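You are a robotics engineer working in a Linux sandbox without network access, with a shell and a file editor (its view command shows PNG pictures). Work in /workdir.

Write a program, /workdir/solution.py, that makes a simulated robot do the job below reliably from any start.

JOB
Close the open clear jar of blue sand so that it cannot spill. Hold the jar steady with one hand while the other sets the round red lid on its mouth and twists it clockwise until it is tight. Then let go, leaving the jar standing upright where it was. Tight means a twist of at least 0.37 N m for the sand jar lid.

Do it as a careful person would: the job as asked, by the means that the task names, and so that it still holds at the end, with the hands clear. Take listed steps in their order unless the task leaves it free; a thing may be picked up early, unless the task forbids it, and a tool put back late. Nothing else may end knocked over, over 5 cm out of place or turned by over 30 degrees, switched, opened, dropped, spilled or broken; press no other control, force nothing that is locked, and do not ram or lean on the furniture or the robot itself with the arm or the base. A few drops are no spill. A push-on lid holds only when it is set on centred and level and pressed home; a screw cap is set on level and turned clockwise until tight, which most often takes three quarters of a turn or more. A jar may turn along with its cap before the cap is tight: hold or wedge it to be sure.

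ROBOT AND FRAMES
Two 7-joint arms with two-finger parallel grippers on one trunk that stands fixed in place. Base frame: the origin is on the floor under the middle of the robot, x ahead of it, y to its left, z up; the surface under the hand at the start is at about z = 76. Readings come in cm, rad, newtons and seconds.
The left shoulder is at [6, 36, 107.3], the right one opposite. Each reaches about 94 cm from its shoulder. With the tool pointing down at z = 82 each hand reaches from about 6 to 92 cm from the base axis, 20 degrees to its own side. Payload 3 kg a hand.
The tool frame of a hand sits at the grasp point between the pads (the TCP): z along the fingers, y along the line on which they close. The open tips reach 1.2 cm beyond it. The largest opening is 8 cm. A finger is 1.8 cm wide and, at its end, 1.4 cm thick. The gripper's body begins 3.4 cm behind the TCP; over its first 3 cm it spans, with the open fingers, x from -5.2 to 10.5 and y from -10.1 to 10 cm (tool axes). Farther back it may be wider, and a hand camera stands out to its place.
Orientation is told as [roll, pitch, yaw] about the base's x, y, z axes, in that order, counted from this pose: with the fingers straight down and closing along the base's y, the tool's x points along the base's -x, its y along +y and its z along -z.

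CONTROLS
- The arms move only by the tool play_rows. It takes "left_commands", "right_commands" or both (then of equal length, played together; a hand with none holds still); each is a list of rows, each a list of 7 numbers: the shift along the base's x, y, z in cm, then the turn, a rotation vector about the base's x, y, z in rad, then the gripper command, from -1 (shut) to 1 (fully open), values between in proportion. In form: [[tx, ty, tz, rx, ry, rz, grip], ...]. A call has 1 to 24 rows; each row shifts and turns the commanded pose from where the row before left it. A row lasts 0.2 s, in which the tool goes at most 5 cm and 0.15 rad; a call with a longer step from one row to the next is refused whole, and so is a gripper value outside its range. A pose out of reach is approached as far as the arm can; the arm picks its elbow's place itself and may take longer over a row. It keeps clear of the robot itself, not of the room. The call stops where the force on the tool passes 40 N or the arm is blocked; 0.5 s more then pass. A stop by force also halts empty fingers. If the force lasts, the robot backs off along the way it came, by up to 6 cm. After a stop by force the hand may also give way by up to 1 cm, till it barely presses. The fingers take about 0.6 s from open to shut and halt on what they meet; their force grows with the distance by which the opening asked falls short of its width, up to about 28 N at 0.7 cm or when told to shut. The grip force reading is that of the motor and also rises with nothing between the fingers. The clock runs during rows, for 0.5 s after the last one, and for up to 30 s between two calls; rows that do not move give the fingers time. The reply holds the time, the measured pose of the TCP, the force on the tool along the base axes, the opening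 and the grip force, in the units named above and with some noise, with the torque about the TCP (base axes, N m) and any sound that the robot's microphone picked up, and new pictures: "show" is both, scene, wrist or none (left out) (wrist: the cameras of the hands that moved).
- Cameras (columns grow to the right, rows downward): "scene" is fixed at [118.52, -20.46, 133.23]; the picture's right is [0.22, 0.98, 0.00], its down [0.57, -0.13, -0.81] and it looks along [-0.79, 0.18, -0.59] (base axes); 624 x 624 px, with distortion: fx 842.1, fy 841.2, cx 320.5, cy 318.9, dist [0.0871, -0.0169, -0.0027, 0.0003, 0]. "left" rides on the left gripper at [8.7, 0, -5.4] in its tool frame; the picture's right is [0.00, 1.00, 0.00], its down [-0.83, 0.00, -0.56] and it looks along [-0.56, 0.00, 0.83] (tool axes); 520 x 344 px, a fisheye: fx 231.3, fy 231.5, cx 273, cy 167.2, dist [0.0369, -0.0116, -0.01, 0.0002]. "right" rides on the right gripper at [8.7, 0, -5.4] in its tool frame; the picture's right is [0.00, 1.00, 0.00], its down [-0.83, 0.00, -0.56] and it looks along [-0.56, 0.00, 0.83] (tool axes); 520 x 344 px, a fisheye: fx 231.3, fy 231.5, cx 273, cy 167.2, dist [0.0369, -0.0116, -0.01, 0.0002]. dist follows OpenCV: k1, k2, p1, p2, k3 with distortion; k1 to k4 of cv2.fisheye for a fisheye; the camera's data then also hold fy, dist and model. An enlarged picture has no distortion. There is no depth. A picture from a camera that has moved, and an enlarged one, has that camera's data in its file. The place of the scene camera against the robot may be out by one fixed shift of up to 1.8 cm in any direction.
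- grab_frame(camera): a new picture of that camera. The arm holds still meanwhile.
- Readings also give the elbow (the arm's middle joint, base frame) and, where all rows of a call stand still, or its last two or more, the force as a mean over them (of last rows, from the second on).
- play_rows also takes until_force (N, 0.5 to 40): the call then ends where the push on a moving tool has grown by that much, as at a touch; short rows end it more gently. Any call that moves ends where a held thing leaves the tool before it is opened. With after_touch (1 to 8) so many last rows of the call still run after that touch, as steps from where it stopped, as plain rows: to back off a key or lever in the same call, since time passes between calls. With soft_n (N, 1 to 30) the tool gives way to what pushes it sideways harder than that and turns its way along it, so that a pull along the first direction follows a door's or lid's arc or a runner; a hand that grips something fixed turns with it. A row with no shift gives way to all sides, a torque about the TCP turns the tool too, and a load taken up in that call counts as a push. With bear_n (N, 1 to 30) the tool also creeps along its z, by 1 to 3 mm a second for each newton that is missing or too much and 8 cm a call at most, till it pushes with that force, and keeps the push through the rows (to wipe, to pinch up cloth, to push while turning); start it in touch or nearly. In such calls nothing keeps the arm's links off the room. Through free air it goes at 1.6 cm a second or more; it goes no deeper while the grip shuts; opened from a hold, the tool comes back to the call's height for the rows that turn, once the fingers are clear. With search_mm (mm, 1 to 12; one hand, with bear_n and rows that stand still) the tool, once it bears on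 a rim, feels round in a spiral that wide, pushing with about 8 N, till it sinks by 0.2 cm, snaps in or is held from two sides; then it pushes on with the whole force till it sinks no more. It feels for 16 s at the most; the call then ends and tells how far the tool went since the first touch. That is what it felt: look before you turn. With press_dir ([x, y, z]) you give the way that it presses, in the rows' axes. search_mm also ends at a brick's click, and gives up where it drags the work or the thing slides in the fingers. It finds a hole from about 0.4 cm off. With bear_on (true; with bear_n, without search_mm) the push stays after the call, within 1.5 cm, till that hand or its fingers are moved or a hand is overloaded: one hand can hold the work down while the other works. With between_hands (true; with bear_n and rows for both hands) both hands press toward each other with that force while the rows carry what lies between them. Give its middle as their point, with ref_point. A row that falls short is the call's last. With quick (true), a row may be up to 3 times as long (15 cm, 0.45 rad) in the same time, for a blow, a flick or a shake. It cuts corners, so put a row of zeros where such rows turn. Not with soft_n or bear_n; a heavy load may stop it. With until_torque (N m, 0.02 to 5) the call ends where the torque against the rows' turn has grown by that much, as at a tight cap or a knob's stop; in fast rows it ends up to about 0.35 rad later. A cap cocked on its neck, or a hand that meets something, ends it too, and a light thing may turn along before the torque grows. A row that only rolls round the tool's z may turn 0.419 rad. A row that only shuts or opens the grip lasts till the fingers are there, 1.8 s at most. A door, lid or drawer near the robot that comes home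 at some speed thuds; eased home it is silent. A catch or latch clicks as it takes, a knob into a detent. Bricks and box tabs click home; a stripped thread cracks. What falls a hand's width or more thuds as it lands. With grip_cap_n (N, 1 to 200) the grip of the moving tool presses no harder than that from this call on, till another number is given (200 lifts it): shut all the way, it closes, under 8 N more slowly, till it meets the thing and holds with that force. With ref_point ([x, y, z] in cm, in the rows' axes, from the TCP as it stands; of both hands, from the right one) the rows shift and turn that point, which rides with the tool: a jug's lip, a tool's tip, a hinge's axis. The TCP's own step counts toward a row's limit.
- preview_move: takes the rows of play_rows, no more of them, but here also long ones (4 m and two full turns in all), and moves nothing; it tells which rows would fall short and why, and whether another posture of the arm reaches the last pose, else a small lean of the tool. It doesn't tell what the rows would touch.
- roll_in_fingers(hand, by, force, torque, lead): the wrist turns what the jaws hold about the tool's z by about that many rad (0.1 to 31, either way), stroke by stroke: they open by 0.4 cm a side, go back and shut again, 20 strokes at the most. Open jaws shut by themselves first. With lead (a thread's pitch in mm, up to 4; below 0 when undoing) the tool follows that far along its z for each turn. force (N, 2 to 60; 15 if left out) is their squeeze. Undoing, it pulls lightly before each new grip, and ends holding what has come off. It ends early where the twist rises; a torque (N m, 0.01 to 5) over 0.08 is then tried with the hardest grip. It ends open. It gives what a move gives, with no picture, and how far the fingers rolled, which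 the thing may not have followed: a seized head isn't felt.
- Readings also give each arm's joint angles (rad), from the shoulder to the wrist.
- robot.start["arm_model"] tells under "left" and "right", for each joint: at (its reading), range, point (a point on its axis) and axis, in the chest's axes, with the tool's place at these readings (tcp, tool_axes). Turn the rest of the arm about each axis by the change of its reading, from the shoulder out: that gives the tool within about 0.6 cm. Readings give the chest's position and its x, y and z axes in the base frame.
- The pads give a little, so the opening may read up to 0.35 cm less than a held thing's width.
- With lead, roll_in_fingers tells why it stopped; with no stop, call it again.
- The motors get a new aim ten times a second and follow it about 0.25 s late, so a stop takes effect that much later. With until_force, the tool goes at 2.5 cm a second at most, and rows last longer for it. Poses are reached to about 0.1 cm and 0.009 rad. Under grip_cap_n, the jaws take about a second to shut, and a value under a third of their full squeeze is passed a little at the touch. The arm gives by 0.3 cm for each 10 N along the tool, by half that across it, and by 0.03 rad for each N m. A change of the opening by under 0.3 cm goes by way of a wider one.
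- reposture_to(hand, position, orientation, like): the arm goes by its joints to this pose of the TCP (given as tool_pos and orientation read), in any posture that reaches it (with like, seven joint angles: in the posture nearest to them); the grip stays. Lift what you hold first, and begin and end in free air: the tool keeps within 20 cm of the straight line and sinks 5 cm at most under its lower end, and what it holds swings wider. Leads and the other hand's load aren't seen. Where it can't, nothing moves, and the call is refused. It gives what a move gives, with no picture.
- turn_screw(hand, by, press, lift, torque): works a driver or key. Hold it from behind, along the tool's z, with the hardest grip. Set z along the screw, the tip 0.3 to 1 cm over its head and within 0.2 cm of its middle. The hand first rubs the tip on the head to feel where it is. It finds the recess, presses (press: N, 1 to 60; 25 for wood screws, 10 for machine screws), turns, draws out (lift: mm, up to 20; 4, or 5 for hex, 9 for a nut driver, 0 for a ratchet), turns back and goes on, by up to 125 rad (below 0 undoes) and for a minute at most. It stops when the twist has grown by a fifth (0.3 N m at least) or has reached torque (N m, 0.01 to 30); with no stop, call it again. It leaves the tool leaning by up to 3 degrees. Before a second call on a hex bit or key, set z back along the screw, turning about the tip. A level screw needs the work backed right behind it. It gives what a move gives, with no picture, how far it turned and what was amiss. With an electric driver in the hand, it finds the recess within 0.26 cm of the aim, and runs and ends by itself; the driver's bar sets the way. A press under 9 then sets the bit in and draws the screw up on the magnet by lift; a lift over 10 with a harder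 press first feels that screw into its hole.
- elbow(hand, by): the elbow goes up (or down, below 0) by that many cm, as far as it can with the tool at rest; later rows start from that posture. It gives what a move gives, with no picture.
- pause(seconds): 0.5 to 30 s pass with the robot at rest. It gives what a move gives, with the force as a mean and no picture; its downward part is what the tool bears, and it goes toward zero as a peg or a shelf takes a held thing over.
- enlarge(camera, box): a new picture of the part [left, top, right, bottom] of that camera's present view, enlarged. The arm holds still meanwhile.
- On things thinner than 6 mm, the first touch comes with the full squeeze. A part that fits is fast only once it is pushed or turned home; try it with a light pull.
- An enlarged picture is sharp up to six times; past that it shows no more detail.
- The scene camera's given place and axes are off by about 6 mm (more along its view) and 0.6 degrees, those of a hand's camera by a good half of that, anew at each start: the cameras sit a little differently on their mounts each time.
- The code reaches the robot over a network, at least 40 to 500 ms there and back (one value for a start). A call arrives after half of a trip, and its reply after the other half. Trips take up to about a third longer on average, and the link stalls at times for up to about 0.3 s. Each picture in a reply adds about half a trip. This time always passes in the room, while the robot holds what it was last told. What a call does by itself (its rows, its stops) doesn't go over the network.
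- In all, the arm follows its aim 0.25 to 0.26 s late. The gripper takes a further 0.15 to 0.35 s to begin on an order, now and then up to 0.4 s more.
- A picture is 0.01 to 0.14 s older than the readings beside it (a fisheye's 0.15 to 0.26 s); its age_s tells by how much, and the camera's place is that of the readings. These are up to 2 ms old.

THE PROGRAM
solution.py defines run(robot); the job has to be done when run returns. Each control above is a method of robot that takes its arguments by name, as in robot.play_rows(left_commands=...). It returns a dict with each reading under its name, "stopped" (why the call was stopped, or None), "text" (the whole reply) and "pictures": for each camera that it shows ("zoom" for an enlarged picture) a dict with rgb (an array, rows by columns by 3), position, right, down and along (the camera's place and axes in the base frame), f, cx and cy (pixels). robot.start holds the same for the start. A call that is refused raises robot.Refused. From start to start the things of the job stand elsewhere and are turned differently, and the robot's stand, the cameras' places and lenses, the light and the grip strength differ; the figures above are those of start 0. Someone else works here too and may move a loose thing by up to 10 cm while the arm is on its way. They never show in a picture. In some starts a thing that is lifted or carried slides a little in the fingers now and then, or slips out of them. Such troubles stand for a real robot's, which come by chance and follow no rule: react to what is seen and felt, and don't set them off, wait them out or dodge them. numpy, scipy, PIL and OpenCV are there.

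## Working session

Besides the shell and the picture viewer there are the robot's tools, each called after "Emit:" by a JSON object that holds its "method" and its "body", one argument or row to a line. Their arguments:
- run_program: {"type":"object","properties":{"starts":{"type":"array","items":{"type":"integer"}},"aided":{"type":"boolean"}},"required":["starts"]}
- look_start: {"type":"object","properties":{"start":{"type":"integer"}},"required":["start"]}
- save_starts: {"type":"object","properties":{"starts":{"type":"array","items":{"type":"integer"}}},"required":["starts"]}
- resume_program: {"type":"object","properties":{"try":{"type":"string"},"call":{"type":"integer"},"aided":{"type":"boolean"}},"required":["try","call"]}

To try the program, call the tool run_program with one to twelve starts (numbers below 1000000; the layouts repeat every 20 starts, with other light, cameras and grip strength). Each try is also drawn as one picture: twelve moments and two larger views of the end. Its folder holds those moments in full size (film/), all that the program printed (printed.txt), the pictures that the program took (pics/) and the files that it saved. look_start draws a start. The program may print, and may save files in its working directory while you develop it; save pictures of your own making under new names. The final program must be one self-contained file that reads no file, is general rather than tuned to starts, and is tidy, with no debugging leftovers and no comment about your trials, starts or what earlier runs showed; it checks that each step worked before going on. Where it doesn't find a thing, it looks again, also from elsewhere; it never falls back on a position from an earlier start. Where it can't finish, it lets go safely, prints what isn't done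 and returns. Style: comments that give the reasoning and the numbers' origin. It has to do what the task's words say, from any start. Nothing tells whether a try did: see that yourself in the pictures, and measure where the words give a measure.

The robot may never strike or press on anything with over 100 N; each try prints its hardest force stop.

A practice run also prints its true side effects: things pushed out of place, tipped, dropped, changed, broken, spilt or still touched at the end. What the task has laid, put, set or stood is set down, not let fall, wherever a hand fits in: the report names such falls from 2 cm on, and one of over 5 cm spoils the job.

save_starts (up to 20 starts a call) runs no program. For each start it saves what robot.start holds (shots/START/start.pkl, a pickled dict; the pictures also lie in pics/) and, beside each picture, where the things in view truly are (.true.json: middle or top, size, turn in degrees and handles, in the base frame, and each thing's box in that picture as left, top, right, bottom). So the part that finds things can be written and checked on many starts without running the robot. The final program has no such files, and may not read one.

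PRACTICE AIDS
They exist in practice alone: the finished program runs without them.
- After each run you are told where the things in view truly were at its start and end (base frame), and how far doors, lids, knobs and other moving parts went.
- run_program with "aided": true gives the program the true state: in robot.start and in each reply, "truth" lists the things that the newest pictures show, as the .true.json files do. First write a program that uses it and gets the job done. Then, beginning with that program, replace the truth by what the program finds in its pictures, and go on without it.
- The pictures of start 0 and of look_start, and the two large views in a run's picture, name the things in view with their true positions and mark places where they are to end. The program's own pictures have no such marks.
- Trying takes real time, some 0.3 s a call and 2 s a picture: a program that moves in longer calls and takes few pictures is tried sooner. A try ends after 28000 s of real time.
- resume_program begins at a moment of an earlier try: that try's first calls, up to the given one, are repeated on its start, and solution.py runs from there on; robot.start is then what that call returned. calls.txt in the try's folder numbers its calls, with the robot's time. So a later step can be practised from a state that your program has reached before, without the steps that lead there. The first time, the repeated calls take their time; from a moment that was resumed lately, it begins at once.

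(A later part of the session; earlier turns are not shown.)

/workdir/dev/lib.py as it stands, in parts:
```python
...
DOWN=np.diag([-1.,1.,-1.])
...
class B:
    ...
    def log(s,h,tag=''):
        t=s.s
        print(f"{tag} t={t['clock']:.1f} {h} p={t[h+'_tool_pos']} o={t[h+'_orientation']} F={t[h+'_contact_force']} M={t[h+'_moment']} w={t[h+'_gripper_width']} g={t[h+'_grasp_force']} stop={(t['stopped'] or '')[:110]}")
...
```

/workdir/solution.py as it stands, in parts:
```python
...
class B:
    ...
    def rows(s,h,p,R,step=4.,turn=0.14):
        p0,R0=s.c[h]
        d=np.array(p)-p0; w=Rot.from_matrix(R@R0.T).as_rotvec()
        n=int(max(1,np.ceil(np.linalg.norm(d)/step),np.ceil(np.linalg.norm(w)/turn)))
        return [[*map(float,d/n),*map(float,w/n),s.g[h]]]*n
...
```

View /workdir/dev/v.png

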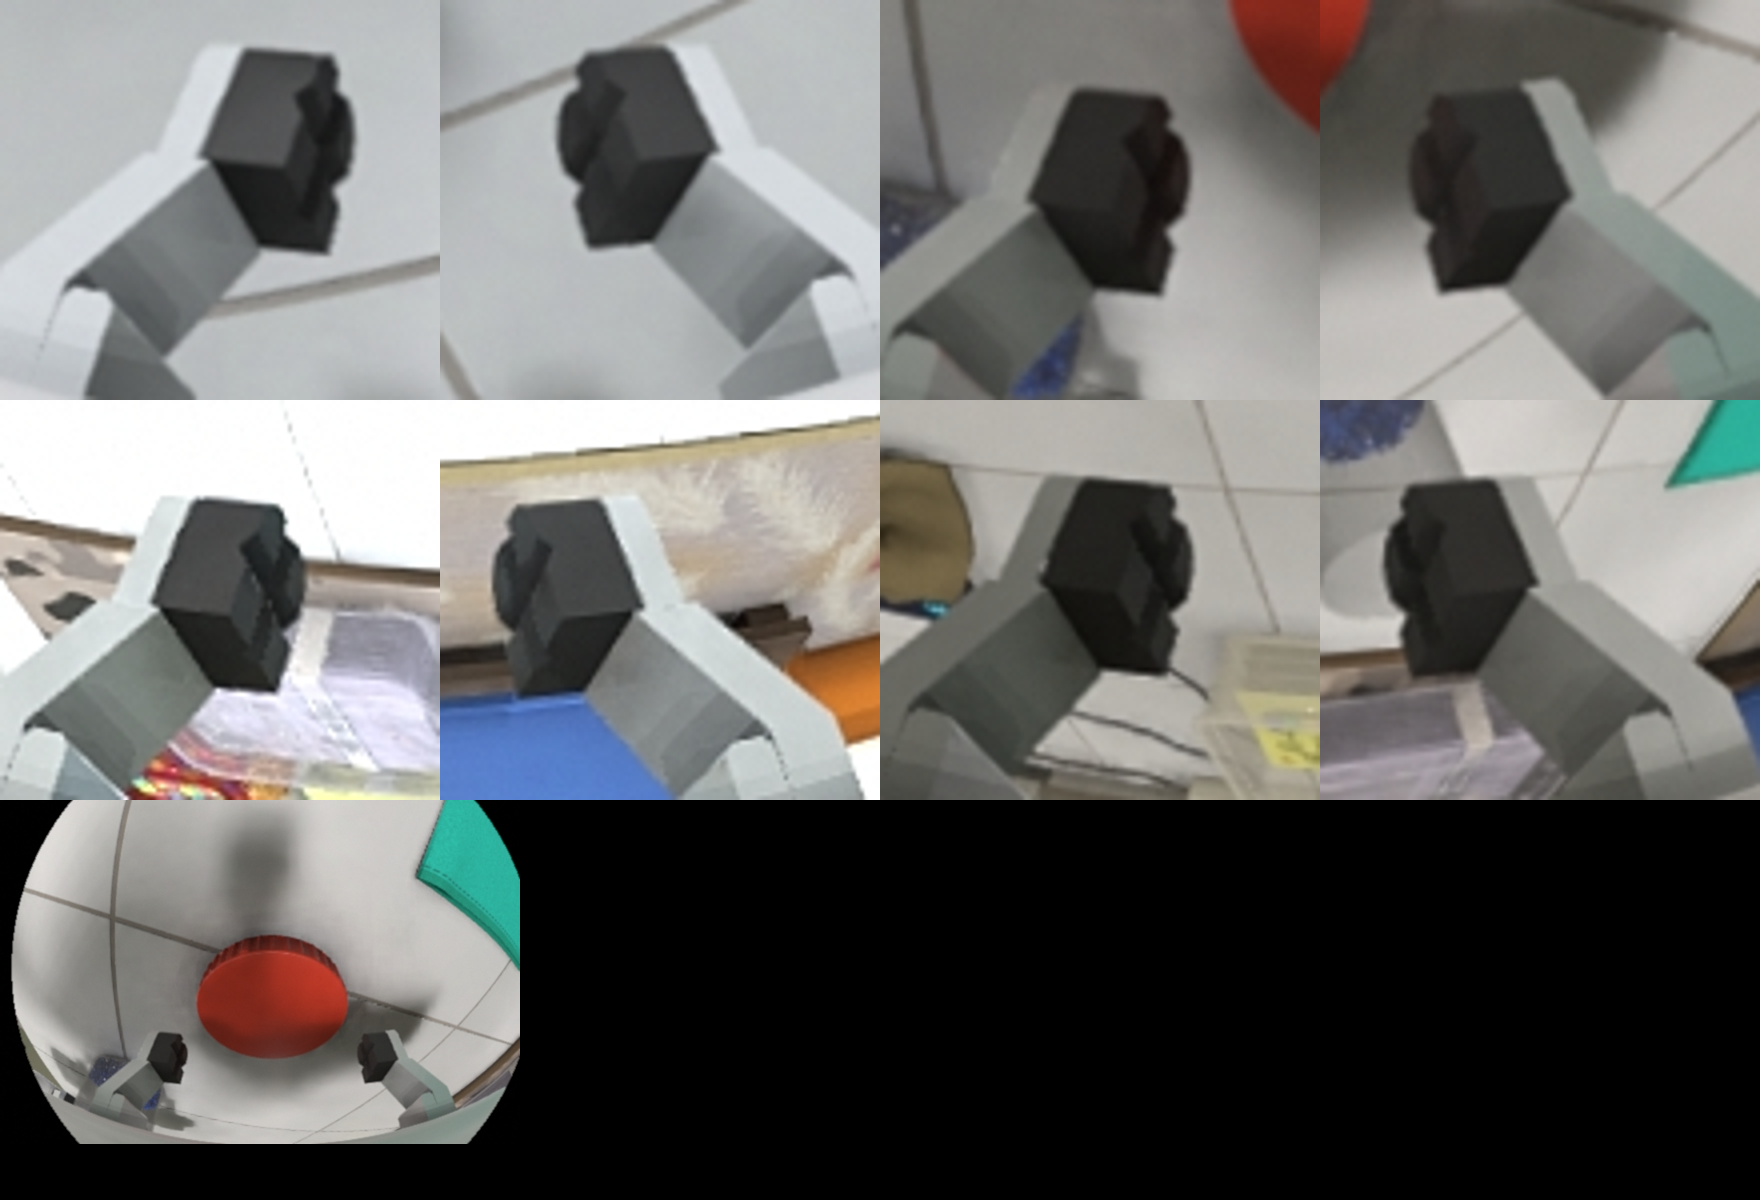

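```bash
cd /workdir; cat > dev/padfit.py <<'EOF'
import pickle,sys,cv2
sys.path.insert(0,'dev')
import numpy as np
from scipy.ndimage import map_coordinates
from lib import *
K=np.array([[231.3,0,273],[0,231.5,167.2],[0,0,1]]);D=np.array([0.0369,-0.0116,-0.01,0.0002])
C=np.array([8.7,0,-5.4]); ang=np.arctan2(0.562,0.827)
A=np.array([[0,1,0],[-np.cos(ang),0,-np.sin(ang)],[-np.sin(ang),0,np.cos(ang)]])
def proj(P,t):
    q=(P-C-t)@A.T
    return cv2.fisheye.distortPoints((q[:,:2]/q[:,2:]).reshape(-1,1,2),K,D).reshape(-1,2)
def back(uv,t):
    n=cv2.fisheye.undistortPoints(np.array(uv,float).reshape(-1,1,2),K,D).reshape(-1,2)
    d=np.c_[n,np.ones(len(n))]@A; o=C+t
    return o+d*(-o[0]/d[:,:1])
poly=np.array([(245,48),(330,55),(338,70),(337,95),(353,120),(353,155),(330,185),(337,205),(328,252),(258,245),(200,158)])/4+[110,210]-0.5
P=back(poly,np.zeros(3))
def dense(P):
    Q=np.roll(P,-1,0); out=[];tan=[]
    for a,b in zip(P,Q):
        n=max(1,int(np.linalg.norm(b-a)/0.1))
        for s in (np.arange(n)+.5)/n: out.append(a+s*(b-a)); tan.append((b-a)/np.linalg.norm(b-a))
    return np.array(out),np.array(tan)
from scipy.optimize import minimize
ims=[]
for i in range(20):
    s=pickle.load(open(f'shots/{i}/start.pkl','rb'))
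    for h in('left','right'): ims.append(np.log(cv2.GaussianBlur(s['pictures'][h]['rgb'].astype(np.float32).max(2),(0,0),0.7)+10))
def fit1(im,P,sgn):
    p,t=dense(P); n=np.c_[0*t[:,0],t[:,2],-t[:,1]]
    if np.mean(np.sum(n*(p-p.mean(0)),1))<0: n=-n
    m=np.array([1,sgn,1]); a=proj((p+.07*n)*m,np.zeros(3)); b=proj((p-.07*n)*m,np.zeros(3))
    f=lambda d:-np.mean(np.clip(map_coordinates(im,(a+d).T[::-1],order=1)-map_coordinates(im,(b+d).T[::-1],order=1),-.5,.8))
    g=[(f(np.array([x,y])),x,y) for x in range(-22,23,2) for y in range(-16,26,2)]
    r=minimize(f,min(g)[1:],method='Nelder-Mead',options=dict(initial_simplex=np.array(min(g)[1:])+np.array([[0,0],[1,0],[0,1.]])))
    return r.x,-r.fun
S=np.array([[np.r_[fit1(im,P,sg)[0],fit1(im,P,sg)[1]] for sg in(1,-1)] for im in ims])
print(S.reshape(40,6)[:12]); print(S.mean(0),S.std(0),S[:,:,2].min())
# mean aligned picture of both pads on the plane x=0
ys,zs=np.meshgrid(np.arange(-6,-3,.01),np.arange(-1.8,2.2,.01)); G=np.c_[0*ys.ravel(),ys.ravel(),zs.ravel()]
acc=[]
for k,sg in enumerate((1,-1)):
    uv=proj(G*[1,sg,1],np.zeros(3)); a=0
    for im,s in zip(ims,S): a=a+map_coordinates(im,(uv+s[k,:2]-S[:,k,:2].mean(0)).T[::-1],order=3)
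    acc.append(a.reshape(ys.shape)/40)
pickle.dump(acc,open('dev/padmean.pkl','wb'))
v=np.hstack(acc+[(acc[0]+acc[1])/2]); v=((v-v.min())/(v.max()-v.min())*255).astype(np.uint8)
cv2.imwrite('dev/v.png',cv2.resize(v,None,fx=1.5,fy=1.5))
EOF
python3 dev/padfit.py
```

```text
[[ -5.01  13.33   0.75   8.3   13.69   0.72]
 [ -3.25  10.81   0.79  14.67  10.25   0.7 ]
 [ -8.19   5.1    0.69   9.43   3.12   0.61]
 [ -2.38   0.68   0.62   4.1   -0.52   0.54]
 [-10.92   9.33   0.69  -0.15   9.08   0.73]
 [-10.1    6.94   0.71   2.2    7.09   0.7 ]
 [ -9.42   2.15   0.64   2.     3.19   0.57]
 [ -1.84   5.81   0.47   4.06   5.25   0.49]
 [ -4.23   7.54   0.73   7.91   8.37   0.68]
 [ -0.1    3.36   0.58   7.65   2.56   0.61]
 [-12.03  10.24   0.71  10.16   9.65   0.62]
 [  0.32  -0.03   0.75  16.62  -0.62   0.71]]
[[-6.63  8.91  0.67]
 [ 6.33  8.8   0.64]] [[4.62 4.4  0.09]
 [5.34 4.72 0.08]] 0.41699227690696716
```

View /workdir/dev/v.png

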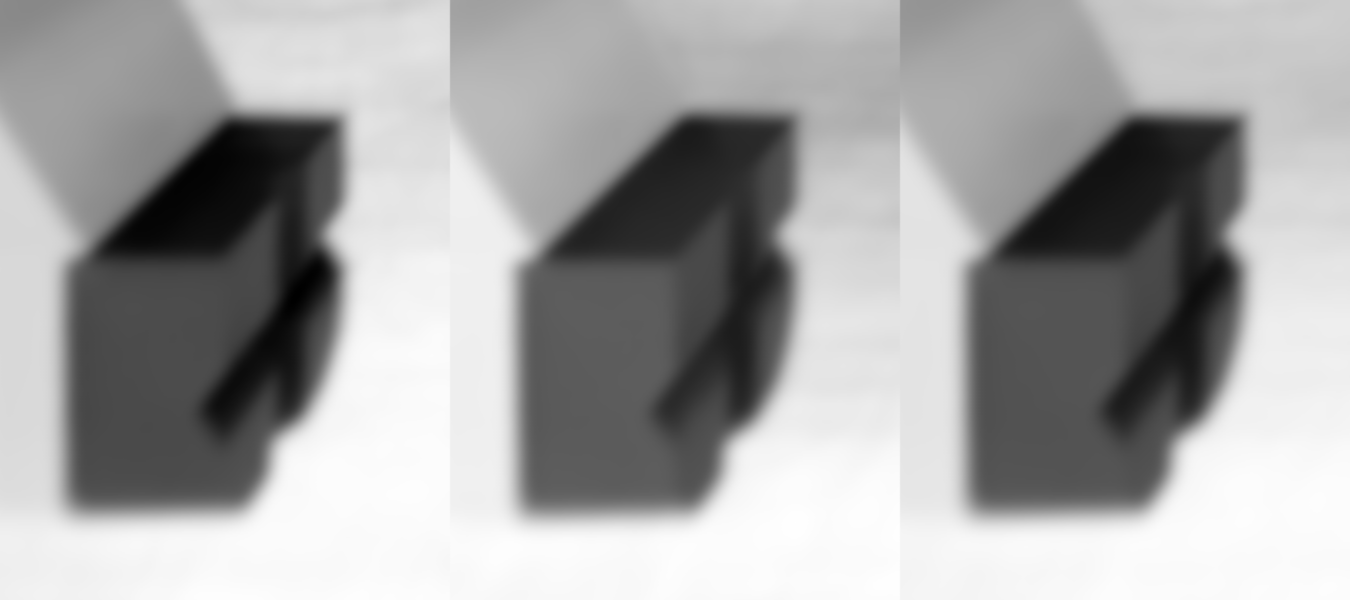

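```bash
cd /workdir; cat > dev/vis.py <<'EOF'
import cv2
import numpy as np
from scipy.ndimage import map_coordinates
from scipy.optimize import least_squares, minimize
from scipy.spatial.transform import Rotation

UP = np.array([0.0, 0.0, 1.0])
LID_R, LID_H = 3.7, 1.42
JAR_R, JAR_H, NECK_R = 3.8, 10.8, 3.45
SAND_R, SAND_H = 3.45, 3.0
PAD_OUTLINE = np.array([
    (5.53, -0.05), (5.53, 1.63), (4.35, 1.63), (4.20, 1.39), (4.17, 1.12), (3.95, 0.95),
    (3.73, 0.40), (3.71, -0.05), (3.81, -0.21), (3.70, -0.43), (3.70, -1.02), (4.47, -1.02)])
CAMERA_MOUNT = np.array([8.7, 0.0, -5.4])


class View:
    def __init__(self, picture, origin=None):
        rgb = picture["rgb"].astype(np.float32)
        pixels = rgb[::4, ::4].reshape(-1, 3)
        white = np.median(pixels[pixels.sum(1) >= np.percentile(pixels.sum(1), 60)], axis=0)
        self.rgb = cv2.GaussianBlur(rgb * (200.0 / np.maximum(white, 1)).astype(np.float32), (0, 0), 0.7)
        self.shade = np.log(self.rgb.mean(2) + 10)
        self.origin = np.array(picture["position"] if origin is None else origin, float)
        self.axes = np.array([picture["right"], picture["down"], picture["along"]], float)
        self.matrix = np.array([[picture["f"], 0, picture["cx"]],
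                                [0, picture.get("fy", picture["f"]), picture["cy"]], [0, 0, 1]], float)
        self.dist = np.array(picture.get("dist", np.zeros(4)), float)
        self.fisheye = picture.get("model") == "fisheye"

    def pixels(self, points):
        local = (points.reshape(-1, 3) - self.origin) @ self.axes.T
        local[:, 2] = np.maximum(local[:, 2], 1e-3)
        project = cv2.fisheye.projectPoints if self.fisheye else cv2.projectPoints
        uv = project(local[:, None], np.zeros(3), np.zeros(3), self.matrix, self.dist)[0]
        return uv.reshape(*points.shape[:-1], 2)

    def rays(self, pixels):
        undo = cv2.fisheye.undistortPoints if self.fisheye else cv2.undistortPoints
        flat = undo(np.asarray(pixels, float).reshape(-1, 1, 2), self.matrix, self.dist)[:, 0]
        return np.c_[flat, np.ones(len(flat))] @ self.axes

    def contrast(self, points, outward, cap):
        """Mean step of the log brightness across outlines, from 1.2 px inside to 1.2 px outside."""
        middle = self.pixels(points)
        step = self.pixels(points + 0.01 * outward) - middle
        step *= 1.2 / np.maximum(np.linalg.norm(step, axis=-1, keepdims=True), 1e-9)
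        outer, inner = (map_coordinates(self.shade, np.moveaxis(p, -1, 0)[::-1], order=1, mode="nearest")
                        for p in (middle + step, middle - step))
        return np.clip(outer - inner, -cap, cap).mean(-1) / cap


def climb(score, start, span, steps):
    best = np.array(start, float)
    for step in steps:
        line = np.arange(-span, span + step / 2, step)
        grid = best + np.stack(np.meshgrid(*[line] * len(best)), -1).reshape(-1, len(best))
        values = score(grid)
        best, span = grid[np.argmax(values)], 1.5 * step
    return best, values.max()


def camera_place(view, tcp, axes):
    ends = np.roll(PAD_OUTLINE, -1, 0)
    points, outward = [], []
    for a, b in zip(PAD_OUTLINE, ends):
        length = np.linalg.norm(b - a)
        for y, z in np.linspace(a, b, 2 + int(np.ceil(length / 0.3)))[1:-1]:
            ny, nz = (b[1] - a[1]) / length, (a[0] - b[0]) / length
            points += [(0, y, z), (0, -y, z)]
            outward += [(0, ny, nz), (0, -ny, nz)]
    points, outward = np.array(points), np.array(outward) @ axes.T
    place, score = climb(lambda c: view.contrast(view.origin + (points - c[:, None]) @ axes.T, outward, 0.5),
                         CAMERA_MOUNT, 1.0, (0.1, 0.025))
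    return place, score


def blobs(mask, least=60):
    mask = cv2.morphologyEx(mask.astype(np.uint8), cv2.MORPH_CLOSE, np.ones((3, 3), np.uint8))
    mask = cv2.morphologyEx(mask, cv2.MORPH_OPEN, np.ones((3, 3), np.uint8))
    found = cv2.findContours(mask, cv2.RETR_EXTERNAL, cv2.CHAIN_APPROX_NONE)[0]
    return [c[:, 0].astype(float) for c in found if cv2.contourArea(c) >= least]


def red_mask(view):
    r, g, b = np.moveaxis(view.rgb, 2, 0)
    return (r - np.maximum(g, b)) / (r + 20) > 0.22


def blue_mask(view):
    r, g, b = np.moveaxis(cv2.GaussianBlur(view.rgb, (0, 0), 1.0), 2, 0)
    return (b - np.maximum(r, g)) / (b + 20) > 0.12


def cylinder_miss(origin, rays, centre, axis, radius, height):
    slope = rays @ axis
    slope = np.where(np.abs(slope) < 1e-6, 1e-6, slope)
    a, b = (origin - centre + rays * ((end - (origin - centre) @ axis) / slope)[:, None] - end * axis
            for end in (height / 2, -height / 2))
    along = np.clip(np.sum(a * (a - b), 1) / np.maximum(np.sum((a - b) ** 2, 1), 1e-9), 0, 1)
    return np.linalg.norm(a + along[:, None] * (b - a), axis=1) - radius


def find_cylinders(view, mask, table, radius, height, tolerance):
    found = []
    z = table + height / 2
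    for outline in blobs(mask):
        rays = view.rays(outline[::1 + len(outline) // 200])
        if rays[:, 2].max() > -0.05:
            continue
        guess = (view.origin + rays * ((z - view.origin[2]) / rays[:, 2:])).mean(0)[:2]
        pixel = np.linalg.norm(np.r_[guess, z] - view.origin) / view.matrix[0, 0]
        slack = tolerance + 1.5 * pixel
        fit = least_squares(lambda p: cylinder_miss(view.origin, rays, np.r_[p, z], UP, radius, height),
                            guess, loss="cauchy", f_scale=slack / 2)
        found.append((fit.x, np.mean(np.abs(fit.fun) < slack), np.median(fit.fun), len(outline), pixel))
    return found
EOF
cat > dev/t2.py <<'EOF'
import sys,json,pickle,time; sys.path.insert(0,'dev')
from lib import *
from vis import *
E={'lid':[], 'jar':[]};C=[]
for i in range(20):
    s=pickle.load(open(f'shots/{i}/start.pkl','rb'))
    T={t['name']:np.array(t['centre']) for t in json.load(open(f'shots/{i}/pics/000_left.true.json'))['things']}
    line=f'{i:2d}'
    for h in ('scene','left','right'):
        v=View(s['pictures'][h])
        if h!='scene':
            R=Rot.from_euler('xyz',s[h+'_orientation']).as_matrix()@DOWN; t0=time.time()
            c,sc=camera_place(v,np.array(s[h+'_tool_pos']),R); C.append(np.r_[c-CAMERA_MOUNT,sc,time.time()-t0])
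            v.origin=np.array(s[h+'_tool_pos'])+R@c
        for n,m,r,hh,tol,tn in(('lid',red_mask(v),LID_R,LID_H,0.15,'sand jar lid'),('jar',blue_mask(v),SAND_R,SAND_H,0.35,'jar of blue sand')):
            f=[x for x in find_cylinders(v,m,76,r,hh,tol) if x[0][0]<100]
            good=[x for x in f if np.linalg.norm(x[0]-T[tn][:2])<3]; bad=[x for x in f if np.linalg.norm(x[0]-T[tn][:2])>=3]
            g=max(good,key=lambda x:x[1]) if good else None
            line+=f' |{h[0]}{n[0]} '+(f'{g[0][0]-T[tn][0]:5.2f} {g[0][1]-T[tn][1]:5.2f} q{g[1]:.2f} m{g[2]:5.2f}' if g else ' '*24)+(f' B{max(x[1] for x in bad):.1f}' if bad else '     ')
    print(line)
C=np.array(C);print(C.mean(0),C.std(0),C.min(0),C.max(0))
EOF
python3 dev/t2.py
```

```text
 0 |sl                          B0.6 |sj  1.84 -0.89 q0.59 m-0.29      |ll -0.40 -0.07 q0.99 m-0.18      |lj  0.15 -0.55 q0.66 m-0.14      |rl -0.00  0.11 q1.00 m-0.20      |rj  0.67  0.42 q0.67 m-0.14     
 1 |sl  2.12 -1.50 q0.71 m-0.20      |sj  1.06 -0.58 q0.68 m-0.20      |ll -0.16 -0.23 q1.00 m-0.05 B0.5 |lj  0.85 -0.84 q0.68 m-0.15      |rl -0.07  0.09 q1.00 m-0.21      |rj  0.42  0.10 q0.69 m-0.21 B0.7
 2 |sl -0.95 -0.16 q0.92 m-0.11      |sj -0.99 -0.75 q0.67 m-0.08      |ll  0.00 -0.35 q1.00 m-0.13      |lj  1.08 -1.25 q0.59 m-0.20      |rl -0.02 -0.15 q0.99 m-0.20      |rj  0.66  0.09 q0.66 m-0.14     
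 3 |sl -1.02 -1.19 q0.98 m-0.13      |sj -1.36 -0.77 q0.69 m-0.16      |ll -0.41 -0.07 q1.00 m-0.07      |lj -0.24 -0.76 q0.67 m-0.21      |rl -0.03  0.37 q1.00 m-0.11      |rj  0.59  0.37 q0.66 m-0.17     
 4 |sl -0.49 -0.40 q0.67 m-0.14      |sj -0.83  0.71 q0.67 m-0.21      |ll -0.29 -0.06 q1.00 m-0.13      |lj -0.09 -0.92 q0.69 m-0.20      |rl  0.23  0.41 q1.00 m-0.21      |rj  0.66  0.28 q0.68 m-0.13     
 5 |sl -1.79  0.77 q1.00 m-0.14      |sj -2.21  1.00 q0.68 m-0.11      |ll -0.24 -0.21 q1.00 m-0.10      |lj -0.19 -0.96 q0.69 m-0.13      |rl  0.15  0.52 q0.75 m-0.21      |rj  0.14  0.58 q0.65 m-0.13     
 6 |sl  1.56 -1.44 q0.70 m-0.17      |sj  1.14 -0.77 q0.67 m-0.16      |ll -0.28  0.01 q1.00 m-0.13      |lj  0.27 -0.50 q0.67 m-0.16      |rl -0.26  0.05 q1.00 m-0.22      |rj  0.43  0.18 q0.68 m-0.22     
 7 |sl  1.44 -0.27 q0.65 m-0.15      |sj  0.77  0.11 q0.66 m-0.11      |ll -0.22 -0.19 q0.95 m-0.17      |lj  0.58 -0.81 q0.67 m-0.19      |rl  0.23  0.35 q0.92 m-0.18      |rj  1.04  0.02 q0.67 m-0.15     
 8 |sl  0.59 -2.26 q1.00 m-0.15      |sj  0.34 -1.71 q0.69 m-0.14      |ll -0.05 -0.14 q1.00 m-0.18      |lj  0.97 -0.79 q0.68 m-0.20      |rl  0.03 -0.17 q1.00 m-0.17      |rj  0.70  0.35 q0.68 m-0.14     
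 9 |sl  0.85 -1.75 q0.95 m-0.17      |sj  0.52 -1.01 q0.68 m-0.24      |ll -0.06 -0.10 q1.00 m-0.12      |lj  0.98 -1.17 q0.67 m-0.19      |rl -0.37  0.19 q1.00 m-0.17      |rj  0.58  0.25 q0.66 m-0.13     
10 |sl  0.87  0.82 q0.61 m-0.18      |sj -0.42  0.80 q0.68 m-0.15      |ll  0.01 -0.18 q1.00 m-0.15      |lj  0.84 -0.79 q0.70 m-0.18      |rl -0.04 -0.33 q0.82 m-0.21      |rj  0.84 -0.12 q0.62 m-0.20     
11 |sl                          B0.8 |sj  1.40 -1.93 q0.69 m-0.13      |ll -0.06  0.09 q1.00 m-0.14      |lj  0.67 -0.57 q0.67 m-0.23      |rl -0.23 -0.26 q0.78 m-0.18      |rj  0.47 -0.09 q0.69 m-0.12     
12 |sl  0.10 -1.44 q0.81 m-0.15      |sj -0.37 -1.04 q0.67 m-0.16      |ll  0.02 -0.20 q1.00 m-0.21      |lj  0.81 -0.60 q0.68 m-0.21      |rl -0.14  0.01 q1.00 m-0.15      |rj  0.48  0.63 q0.67 m-0.11     
13 |sl -0.98  1.05 q1.00 m-0.10      |sj -0.96  1.38 q0.68 m-0.13      |ll -0.06 -0.14 q1.00 m-0.12      |lj  0.70 -1.06 q0.67 m-0.25      |rl  0.20  0.24 q1.00 m-0.17      |rj  0.77  0.15 q0.68 m-0.15     
14 |sl  0.94  0.07 q1.00 m-0.14      |sj  0.49  0.23 q0.71 m-0.10      |ll  0.01  0.02 q1.00 m-0.13      |lj  0.86 -0.75 q0.68 m-0.12      |rl -0.45  0.18 q0.98 m-0.19      |rj  0.23  0.51 q0.65 m-0.11     
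15 |sl -0.22 -0.80 q1.00 m-0.14      |sj -0.28 -0.49 q0.67 m-0.12      |ll -0.06 -0.24 q1.00 m-0.17      |lj  0.05 -0.94 q0.68 m-0.12      |rl -0.25 -0.22 q0.76 m-0.19      |rj  0.32  0.27 q0.68 m-0.09     
16 |sl -0.16 -0.34 q0.97 m-0.12      |sj -0.65 -0.93 q0.67 m-0.12      |ll  0.28 -0.22 q1.00 m-0.08      |lj  0.91 -1.05 q0.67 m-0.22      |rl -0.32  0.05 q0.82 m-0.24      |rj  0.49  0.45 q0.68 m-0.09     
17 |sl  0.96 -0.46 q0.74 m-0.14      |sj  0.35  0.02 q0.64 m-0.16      |ll  0.01 -0.17 q1.00 m-0.14      |lj  0.62 -0.80 q0.69 m-0.14      |rl  0.59  0.35 q1.00 m-0.16      |rj  1.50  0.33 q0.68 m-0.11     
18 |sl -1.51 -0.63 q1.00 m-0.11      |sj -1.79 -1.21 q0.70 m-0.15      |ll -0.08 -0.35 q1.00 m-0.12      |lj  1.26 -1.34 q0.53 m-0.50      |rl  0.31  0.15 q1.00 m-0.19      |rj  1.18  0.39 q0.68 m-0.14     
19 |sl  1.63 -0.28 q0.98 m-0.12      |sj  2.07 -0.07 q0.69 m-0.16      |ll -0.07  0.20 q1.00 m-0.13      |lj  0.18 -0.48 q0.67 m-0.21      |rl  0.04 -0.32 q0.98 m-0.20      |rj  0.57 -0.21 q0.67 m-0.09     
[-0.01  0.01  0.    0.97  0.33] [0.25 0.21 0.28 0.03 0.06] [-0.55 -0.43 -0.55  0.83  0.24] [0.62 0.45 0.7  1.   0.56]
```

```bash
cd /workdir; cat > dev/load.py <<'EOF'
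import json, numpy as np
from PIL import Image
def load(path):
    p=json.load(open(path.replace('.png','.json'))); p['rgb']=np.array(Image.open(path).convert('RGB')); return p
EOF
cat > dev/t3.py <<'EOF'
import sys,json,pickle,time; sys.path.insert(0,'dev')
from lib import *
from vis import *
from load import load
D={'lid':[], 'jar':[]}
for i in range(20):
    s=pickle.load(open(f'shots/{i}/start.pkl','rb'))
    T={t['name']:np.array(t['centre']) for t in json.load(open(f'shots/{i}/pics/000_left.true.json'))['things']}
    for h in ('left','right'):
        v=View(s['pictures'][h])
        R=Rot.from_euler('xyz',s[h+'_orientation']).as_matrix()@DOWN
        c,sc=camera_place(v,np.array(s[h+'_tool_pos']),R); v.origin=np.array(s[h+'_tool_pos'])+R@c
        for n,m,tn in(('lid',red_mask(v),'sand jar lid'),('jar',blue_mask(v),'jar of blue sand')):
            uv=v.pixels(np.r_[T[tn][:2],77][None])[0]
            o=min(blobs(m),key=lambda o:np.linalg.norm(o.mean(0)-uv))
            D[n].append((v.origin,v.rays(o),T[tn][:2]))
for n in D:
    f=least_squares(lambda p:np.concatenate([cylinder_miss(o,r,np.r_[c,76+(p[1]+p[2])/2],UP,p[0],p[2]-p[1]) for o,r,c in D[n]]),[3.5,0.1,2],loss='cauchy',f_scale=0.2)
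    print(n,f.x,np.median(np.abs(f.fun)))
# jar outline overlay
def side_view(path,tcp,o):
    v=View(load(path)); R=Rot.from_euler('xyz',o).as_matrix()@DOWN
    return v,np.array(tcp),R
V=[side_view('runs/002_start5/pics/003_right.png',[57.66,-19.22,81.82],[0.094,1.534,-1.822]),
side_view('runs/002_start5/pics/004_right.png',[59.23,-14.82,81.64],[0.054,1.532,-1.863]),
side_view('runs/002_start5/pics/005_right.png',[60.75,-10.46,81.69],[0.047,1.533,-1.876])]
c,sc=camera_place(*V[0]); print(c,sc,camera_place(*V[1]))
out=[]
for v,p,R in V:
    print('given',R.T@(v.origin-p))
    v.origin=p+R@c
    # unwrap: image sampled on the vertical plane through the axis, across the line of sight
    J=np.array([61,-10.]); d=J-v.origin[:2]; dist=np.linalg.norm(d); d/=dist; l=np.array([-d[1],d[0]])
    rr,zz=np.meshgrid(np.arange(3,4.3,.01),np.arange(87.6,75.6,-.02))
    for sg in(1,-1):
        s_=rr/dist; P=J+(-d*s_[...,None]+sg*l*np.sqrt(1-s_**2)[...,None])*rr[...,None]
        uv=v.pixels(np.concatenate([P,zz[...,None]],-1))
        out.append(map_coordinates(v.shade,np.moveaxis(uv,-1,0)[::-1],order=1))
o=np.hstack(out); o=np.clip((o-4.2)/1.2,0,1)*255
o=cv2.resize(o.astype(np.uint8),None,fx=2,fy=1.5)
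for k in range(6):
    for r in (3.4,3.8): o[::12,int((k*130+(r-3)*100)*2)]=0
cv2.imwrite('dev/v.png',o)
EOF
python3 dev/t3.py
```

```text
lid [3.66 0.19 1.24] 0.16007514810125345
jar [3.3  0.63 1.63] 0.19563024354622405
[ 8.2  -0.4  -5.58] 0.9599362 (array([ 8.2, -0.4, -5.6]), np.float32(0.97144014))
given [ 8.72  0.   -5.24]
given [ 8.74  0.03 -5.25]
given [ 8.77 -0.01 -5.19]
```

View /workdir/dev/v.png

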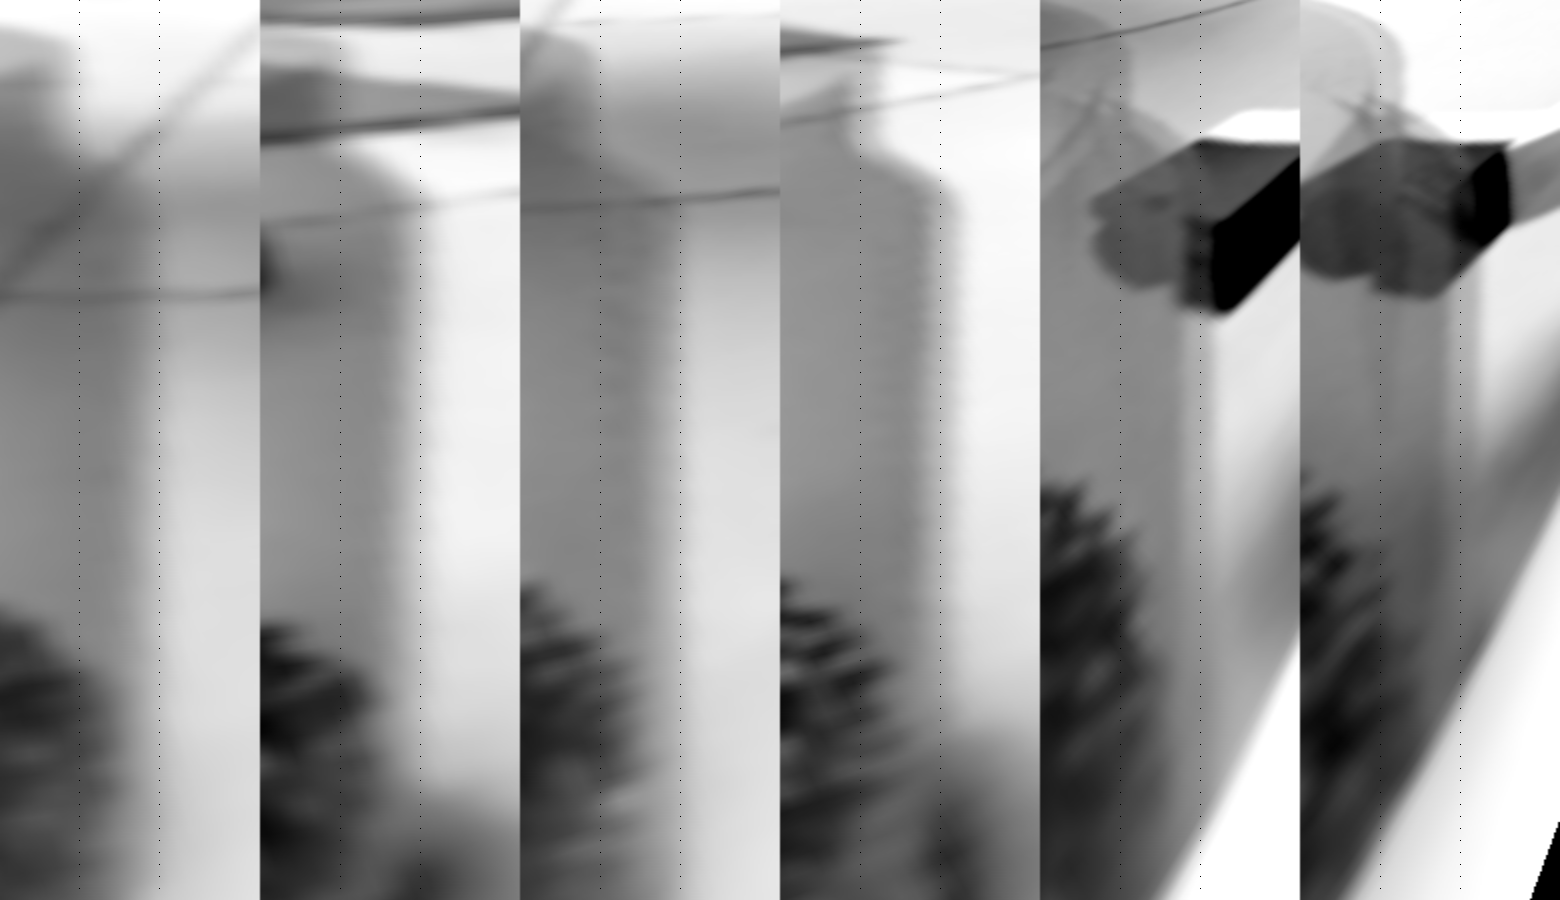

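```bash
cd /workdir; python3 - <<'EOF'
s=open('dev/vis.py').read()
s=s.replace("JAR_R, JAR_H, NECK_R = 3.8, 10.8, 3.45","JAR_R, JAR_H, NECK_R, WALL = 3.8, 10.8, 3.4, 0.15")
s=s.replace("SAND_R, SAND_H = 3.45, 3.0","SAND_R, SAND_H = 3.25, 2.2")
s=s[:s.index("def find_cylinders")]
open('dev/v1.py','w').write(s+'''
def find_cylinder(view, mask, foot, radius, height, tolerance, near=None):
    best = None
    z = foot + height / 2
    for outline in blobs(mask):
        rays = view.rays(outline[::1 + len(outline) // 200])
        if rays[:, 2].max() > -0.05:
            continue
        guess = (view.origin + rays * ((z - view.origin[2]) / rays[:, 2:])).mean(0)[:2]
        pixel = np.linalg.norm(np.r_[guess, z] - view.origin) / view.matrix[0, 0]
        slack = tolerance + 1.5 * pixel
        fit = least_squares(lambda p: cylinder_miss(view.origin, rays, np.r_[p, z], UP, radius - pixel / 2, height),
                            guess, loss="cauchy", f_scale=slack / 2)
        on = np.abs(fit.fun) < slack
        spokes = (view.origin + rays * ((z - view.origin[2]) / rays[:, 2:]))[on, :2] - fit.x
        cover = len(set((np.arctan2(spokes[:, 1], spokes[:, 0]) // (np.pi / 8)).astype(int))) / 16
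        quality = on.mean() * cover
        if min(np.linalg.norm(fit.x - s) for s in SHOULDERS.values()) > 96:
            continue
        if quality > 0.4 and (best is None or quality > best[1]):
            best = fit.x, quality
    return best


def find_lid(view, table):
    return find_cylinder(view, red_mask(view), table, LID_R, LID_H, 0.15)


def find_sand(view, table):
    return find_cylinder(view, blue_mask(view), table, SAND_R, SAND_H, 0.4)


def lid_pose(view, centre, axis):
    outlines = blobs(red_mask(view), 2000)
    if not outlines:
        return None
    aim = view.pixels(centre[None])[0]
    outline = min(outlines, key=lambda o: np.linalg.norm(o.mean(0) - aim))
    rays = view.rays(outline[::2])
    u = np.cross(axis, view.axes[0]); u /= np.linalg.norm(u); v = np.cross(axis, u)
    def axis_of(p):
        a = axis + p[3] * u + p[4] * v
        return a / np.linalg.norm(a)
    def miss(p):
        return np.r_[cylinder_miss(view.origin, rays, centre + p[:3], axis_of(p), LID_R, LID_H), 0.05 * p[3:]]
    p = np.zeros(5)
    for scale in (0.5, 0.08):
        fit = least_squares(miss, p, loss="cauchy", f_scale=scale)
        p = fit.x
    return centre + p[:3], axis_of(p), np.mean(np.abs(fit.fun) < 0.15)


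def jar_outline_score(view, centres, table):
    sight = centres - view.origin[:2]
    reach = np.linalg.norm(sight, axis=1, keepdims=True)
    ahead = np.c_[sight / reach, np.zeros(len(centres))]
    across = np.cross(UP, ahead)
    foot = np.c_[centres, np.full(len(centres), table)]
    points, outward = [], []
    for radius in (JAR_R, JAR_R - WALL):
        sine = np.minimum(radius / reach, 0.99)
        for sign in (1, -1):
            normal = -sine * ahead + sign * np.sqrt(1 - sine ** 2) * across
            for height in np.linspace(2.5, 8.5, 16):
                points.append(foot + radius * normal + height * UP)
                outward.append(normal)
    for angle in np.linspace(-1.7, 1.7, 32):
        normal = np.cos(angle) * ahead + np.sin(angle) * across
        points.append(foot + NECK_R * normal + JAR_H * UP)
        outward.append(normal)
    return view.contrast(np.stack(points, 1), np.stack(outward, 1), 0.2)


def fit_jar(view, guess, table, span=1.2):
    return climb(lambda c: jar_outline_score(view, c, table), guess, span, (0.08, 0.02))


DOWN = np.diag([-1.0, 1.0, -1.0])
SHOULDERS = {"left": np.array([6.0, 36.0]), "right": np.array([6.0, -36.0])}
TIP = 1.2


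class Trouble(Exception):
    pass


def note(*a):
    pass


def pointing_down(yaw):
    return Rotation.from_rotvec(yaw * UP).as_matrix() @ DOWN


def pointing_level(heading):
    ahead = np.array([np.cos(heading), np.sin(heading), -0.02])
    ahead /= np.linalg.norm(ahead)
    across = np.cross(ahead, UP)
    across /= np.linalg.norm(across)
    return np.column_stack([np.cross(across, ahead), across, ahead])


def bearing(vector):
    return np.arctan2(vector[1], vector[0])


class Hand:
    def __init__(self, job, name):
        self.job, self.name = job, name
        self.side = 1 if name == "left" else -1
        self.shoulder = SHOULDERS[name]
        self.grip = 1.0
        self.mount = CAMERA_MOUNT
        self.mount_score = 0
        self.bias = np.zeros(3)
        self.resync()

    def read(self, key):
        return np.array(self.job.reply[f"{self.name}_{key}"])

    @property
    def axes(self):
        return Rotation.from_euler("xyz", self.read("orientation")).as_matrix() @ DOWN

    @property
    def place(self):
        return self.read("tool_pos") + self.bias

    def resync(self):
        self.aim, self.aim_axes = self.read("tool_pos"), self.axes

    def play(self, rows, **options):
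        for first in range(0, len(rows), 24):
            part = [[*map(float, row), self.grip] for row in rows[first:first + 24]]
            self.job.reply = self.job.robot.play_rows(**{f"{self.name}_commands": part}, **options)
            note("play", self)
            if self.job.reply["stopped"]:
                self.resync()
                return False
            for row in part:
                self.aim = self.aim + row[:3]
                self.aim_axes = Rotation.from_rotvec(row[3:6]).as_matrix() @ self.aim_axes
        return True

    def go(self, place, axes=None, step=3.0, turn=0.14, **options):
        shift = place - self.bias - self.aim
        spin = np.zeros(3) if axes is None else Rotation.from_matrix(axes @ self.aim_axes.T).as_rotvec()
        count = int(max(1, np.ceil(np.linalg.norm(shift) / step), np.ceil(np.linalg.norm(spin) / turn)))
        return self.play([np.r_[shift, spin] / count] * count, **options)

    def must_go(self, place, axes=None, **options):
        if not self.go(place, axes, **options):
            raise Trouble(f"the {self.name} hand was stopped: {self.job.reply['stopped']}")

    def set_grip(self, grip):
        self.grip = grip
        self.play([np.zeros(6)])
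        return float(self.read("gripper_width"))

    def view_of(self, picture):
        view = View(picture)
        self.bias = view.origin - self.axes @ CAMERA_MOUNT - self.read("tool_pos")
        if self.read("gripper_width") > 7.9 and self.mount_score < 0.95:
            mount, score = camera_place(view, self.place, self.axes)
            if score > max(self.mount_score, 0.6):
                self.mount, self.mount_score = mount, score
        view.origin = self.place + self.axes @ self.mount
        return view

    def look(self):
        self.play([np.zeros(6)] * 2, show="wrist")
        if self.name not in self.job.reply["pictures"]:
            self.job.reply = self.job.robot.grab_frame(camera=self.name)
        return self.view_of(self.job.reply["pictures"][self.name])


def footprint_gap(yaw, offset):
    x, y = (pointing_down(yaw).T @ np.r_[offset, 0])[:2]
    return min(np.hypot(max(x0 - x, x - x1, 0), max(abs(y) - half, 0))
               for x0, x1, half in ((-3.2, 3.2, 10.3), (-5.4, 11.2, 1.7))) - JAR_R


class Job:
    def __init__(self, robot):
        self.robot, self.reply = robot, robot.start
        self.table = 76.0
        self.capper, self.holder = Hand(self, "left"), Hand(self, "right")

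    def survey(self):
        pictures = self.reply["pictures"]
        views = [h.view_of(pictures[h.name]) for h in (self.capper, self.holder)] + [View(pictures["scene"])]
        for name, find in (("lid", find_lid), ("jar", find_sand)):
            found = [(f[1] + 0.3 * v.fisheye, f[0]) for v in views if (f := find(v, self.table))]
            setattr(self, name, max(found, key=lambda f: f[0])[1])
        note("survey", self)

    def pick_lid(self):
        hand = self.capper
        for _ in range(6):
            natural = bearing(self.lid - hand.shoulder)
            yaws = natural + hand.side * np.linspace(-3.3, 1.8, 60)
            yaw = max(yaws, key=lambda y: min(footprint_gap(y, self.jar - self.lid), 3) - 0.1 * abs(y))
            hand.must_go(np.r_[self.lid, self.table + 16], pointing_down(yaw))
            seen = find_lid(hand.look(), self.table)
            note("lid", self, seen)
            moved = np.linalg.norm(seen[0] - self.lid)
            self.lid = seen[0]
            if moved > 2:
                continue
            hand.must_go(np.r_[self.lid, self.table + TIP + LID_H + 1.2], step=2)
            seen = find_lid(hand.look(), self.table)
            note("lid", self, seen)
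            moved = np.linalg.norm(seen[0] - self.lid)
            self.lid = seen[0]
            if moved > 1:
                hand.must_go(np.r_[hand.place[:2], self.table + 16])
                continue
            hand.must_go(np.r_[self.lid, hand.place[2]])
            hand.go(np.r_[self.lid, self.table + TIP - 0.5], step=0.3, until_force=4)
            touch = hand.place[2] - TIP
            print("touch", touch)
            if touch > self.table + 0.7:
                hand.must_go(np.r_[hand.place[:2], self.table + 16])
                continue
            hand.must_go(np.r_[self.lid, touch + TIP + 0.25])
            width = hand.set_grip(-1.0)
            self.held_lid()
            hand.must_go(np.r_[self.lid, self.table + 3], step=0.5)
            self.held_lid()
            hand.must_go(np.r_[self.lid, self.table + 20], step=2)
            self.held_lid()
            return

    def held_lid(self):
        hand = self.capper
        view = hand.look()
        pose = lid_pose(view, hand.place + 0.75 * hand.axes[:, 2], -hand.axes[:, 2])
        note("held", self, pose)
        if pose is None or not 7.0 < hand.read("gripper_width") < 7.7:
            raise Trouble("lid lost")
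        return pose

    def heading(self, spot):
        return bearing(spot - self.holder.shoulder) - self.holder.side * 0.55

    def hold_jar(self):
        hand = self.holder
        z = self.table + 5.6
        for _ in range(6):
            axes = pointing_level(self.heading(self.jar))
            ahead = axes[:2, 2]
            hand.must_go(np.r_[self.jar - 13 * ahead, self.table + 20], axes)
            ok = True
            for back, height, step in ((11, z, 2), (6.5, z, 1.5), (0.55, z, 0.6)):
                view = hand.look()
                sand = find_sand(view, self.table)
                jar, score = fit_jar(view, sand[0], self.table)
                note("jar", self, sand, jar, score)
                moved = np.linalg.norm(jar - self.jar)
                self.jar = jar
                if moved > 2.5:
                    ok = False
                    break
                if back < 1:
                    hand.must_go(np.r_[self.jar - 6.5 * ahead, z])
                hand.must_go(np.r_[self.jar - back * ahead, height], axes, step=step, **({"until_force": 6} if back < 1 else {}))
            if not ok:
                hand.must_go(np.r_[hand.place[:2], self.table + 20])
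                continue
            self.home = self.jar.copy()
            self.see_held_jar()
            hand.set_grip(-1.0)
            self.see_held_jar()
            return

    def see_held_jar(self):
        hand = self.holder
        view = hand.look()
        self.jar, score = fit_jar(view, (hand.place + 0.55 * hand.axes[:, 2])[:2], self.table, 0.8)
        note("jar", self, None, self.jar, score)

    def carry_jar(self, spot):
        hand = self.holder
        z = hand.place[2]
        axes = pointing_level(self.heading(spot))
        tcp = spot + (axes @ hand.axes.T @ np.r_[hand.place[:2] - self.jar, 0])[:2]
        hand.must_go(hand.place + 0.6 * UP, step=0.2)
        note("look", self)
        hand.must_go(np.r_[tcp, z + 0.6], axes, step=1.0, turn=0.03)
        note("look", self)
        hand.go(np.r_[tcp, z - 0.3], step=0.15, until_force=3)
        hand.set_grip(1.0)
        self.jar = spot

    def run(self):
        capper, holder = self.capper, self.holder
        self.survey()
        self.pick_lid()
        capper.must_go(np.array([58, 22 * capper.side, self.table + 21]), pointing_down(0))
        self.held_lid()
        self.hold_jar()
        spot = self.jar
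        for share in np.linspace(0, 1, 60):
            spot = self.jar + share * (np.array([62, 0]) - self.jar)
            if np.linalg.norm(spot - capper.shoulder) < (78 if share == 0 else 77):
                break
        carried = share > 0
        if carried:
            self.carry_jar(spot)
            holder.must_go(np.r_[holder.place[:2], self.table + 5.6])
            self.see_held_jar()
            holder.set_grip(-1.0)
            self.see_held_jar()
        heading = bearing(holder.axes[:, 2])
        limit = bearing(self.jar - capper.shoulder) + capper.side * 1.9
        high, low = heading + 0.6, heading - 0.6
        if capper.side > 0:
            high = min(high, limit)
        else:
            low = max(low, limit)
        self.held_lid()
        capper.must_go(np.r_[self.jar, self.table + 19.5], pointing_down(high - 0.2))
        self.held_lid()
        capper.must_go(np.r_[self.jar, self.table + JAR_H + 2.8], step=1.5)
        centre, axis, quality = self.held_lid()
        offset = capper.place - centre
        capper.must_go(np.r_[self.jar + offset[:2], capper.place[2]])
        capper.go(np.r_[self.jar + offset[:2], self.table + JAR_H + 0.2], step=0.2, until_force=4)
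        sunk = self.table + JAR_H - (capper.place[2] - offset[2] - LID_H / 2)
        print("sunk", sunk)
        if sunk < 0.5:
            capper.play([np.zeros(6)] * 3, bear_n=8, search_mm=6)
            capper.resync()
            print("search", self.reply["stopped"], self.table + JAR_H - (capper.place[2] - offset[2] - LID_H / 2))
        centre, axis, quality = self.held_lid()
        pivot = centre + 0.7 * UP
        yaw = high - 0.2
        torque, total = 0, 0
        while torque < 0.58 and total < 10:
            if yaw - low < 0.03:
                capper.set_grip(1.0)
                yaw = high
                capper.must_go(pivot - 0.07 * total * UP, pointing_down(yaw))
                capper.set_grip(-1.0)
            step = min(yaw - low, 0.2 if torque < 0.17 else 0.07 if torque < 0.42 else 0.03)
            n = int(np.ceil(step / 0.07))
            arm = capper.aim + capper.bias - pivot
            shift = Rotation.from_rotvec(-step * UP).apply(arm) - arm - 0.07 * step * UP
            if not capper.play([np.r_[shift, -step * UP] / n] * n + [np.zeros(6)] * 2):
                raise Trouble("twist stopped")
            yaw -= step
            total += step
            torque = (capper.read("moment")[2] - holder.read("moment")[2]) / 2
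            print(f"total {np.degrees(total):.0f} torque {torque:.2f}", capper.read("mean force"))
        capper.set_grip(1.0)
        self.lid_after = lid_pose(capper.look(), pivot - UP, UP)
        note("held", self, self.lid_after)
        capper.must_go(capper.place + 9 * UP, step=1.5)
        capper.must_go(np.array([55, 25 * capper.side, self.table + 24]), pointing_down(0))
        if carried:
            self.carry_jar(self.home)
        else:
            holder.set_grip(1.0)
        back = holder.place - 11 * holder.axes[:, 2]
        holder.must_go(back, step=1)
        note("look", self)
        holder.look()
        holder.must_go(back + 14 * UP)


def run(robot):
    job = Job(robot)
    try:
        job.run()
    except Trouble as trouble:
        print("not done:", trouble)
''')
EOF
cat > dev/log1.py <<'EOF'

np.set_printoptions(precision=2, suppress=True, linewidth=200)
def _truth(job):
    t = job.reply.get("truth")
    if t is None: return {}
    t = t["things"] if isinstance(t, dict) else t
    return {x["name"]: x for x in t}
def _fmt(T):
    return " ".join(f"{n[:3]}{T[n]['centre']}y{T[n]['yaw']:.0f}t{T[n]['tilt']}" for n in ("sand jar lid", "jar of blue sand") if n in T)
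def note(kind, o, *a):
    if kind == "play":
        r = o.job.reply
        ex = [l for l in r["text"].split("\n") if not l.startswith(("left", "right", "chest", "clock", "stopped"))]
        print(f"  . t={r['clock']:.1f} {o.name} p={o.read('tool_pos')} F={o.read('contact_force')} M={o.read('moment')} w={o.read('gripper_width')} g={o.read('grasp_force')} q={o.read('joint angles')}", (r["stopped"] or "")[:120], ex or "")
        return
    if kind == "look":
        keep = o.reply; o.reply = o.robot.grab_frame(camera=o.holder.name); print("TRUTH", _fmt(_truth(o))); return
    T = _truth(o)
    L = np.array(T["sand jar lid"]["centre"]) if "sand jar lid" in T else np.full(3, np.nan)
    J = np.array(T["jar of blue sand"]["centre"]) if "jar of blue sand" in T else np.full(3, np.nan)
    t = f"t={o.reply['clock']:.0f}"
    if kind == "survey": print("SURVEY", o.lid - L[:2], o.jar - J[:2], o.capper.mount, o.holder.mount, _fmt(T))
    if kind == "lid": print("LID", t, a[0] and (a[0][0] - L[:2], round(a[0][1], 2)), "bias", o.capper.bias, _fmt(T))
    if kind == "jar": print("JAR", t, a[0] and (a[0][0] - J[:2], round(a[0][1], 2)), a[1] - J[:2], round(float(a[2]), 2), "bias", o.holder.bias, _fmt(T))
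    if kind == "held":
        h = o.capper
        if a[0] is None: print("HELD", t, None, _fmt(T)); return
        print("HELD", t, "err", a[0][0] - L, "inhand", h.axes.T @ (a[0][0] - h.place), "true", h.axes.T @ (L - h.place), "tilt", np.degrees(h.axes.T @ a[0][1])[:2], round(a[0][2], 2), "w", h.read("gripper_width"), "bias", h.bias, _fmt(T))
EOF
cat dev/v1.py dev/log1.py > solution.py; python3 -c "import ast;ast.parse(open('solution.py').read())"
```

```text
(no output)
```

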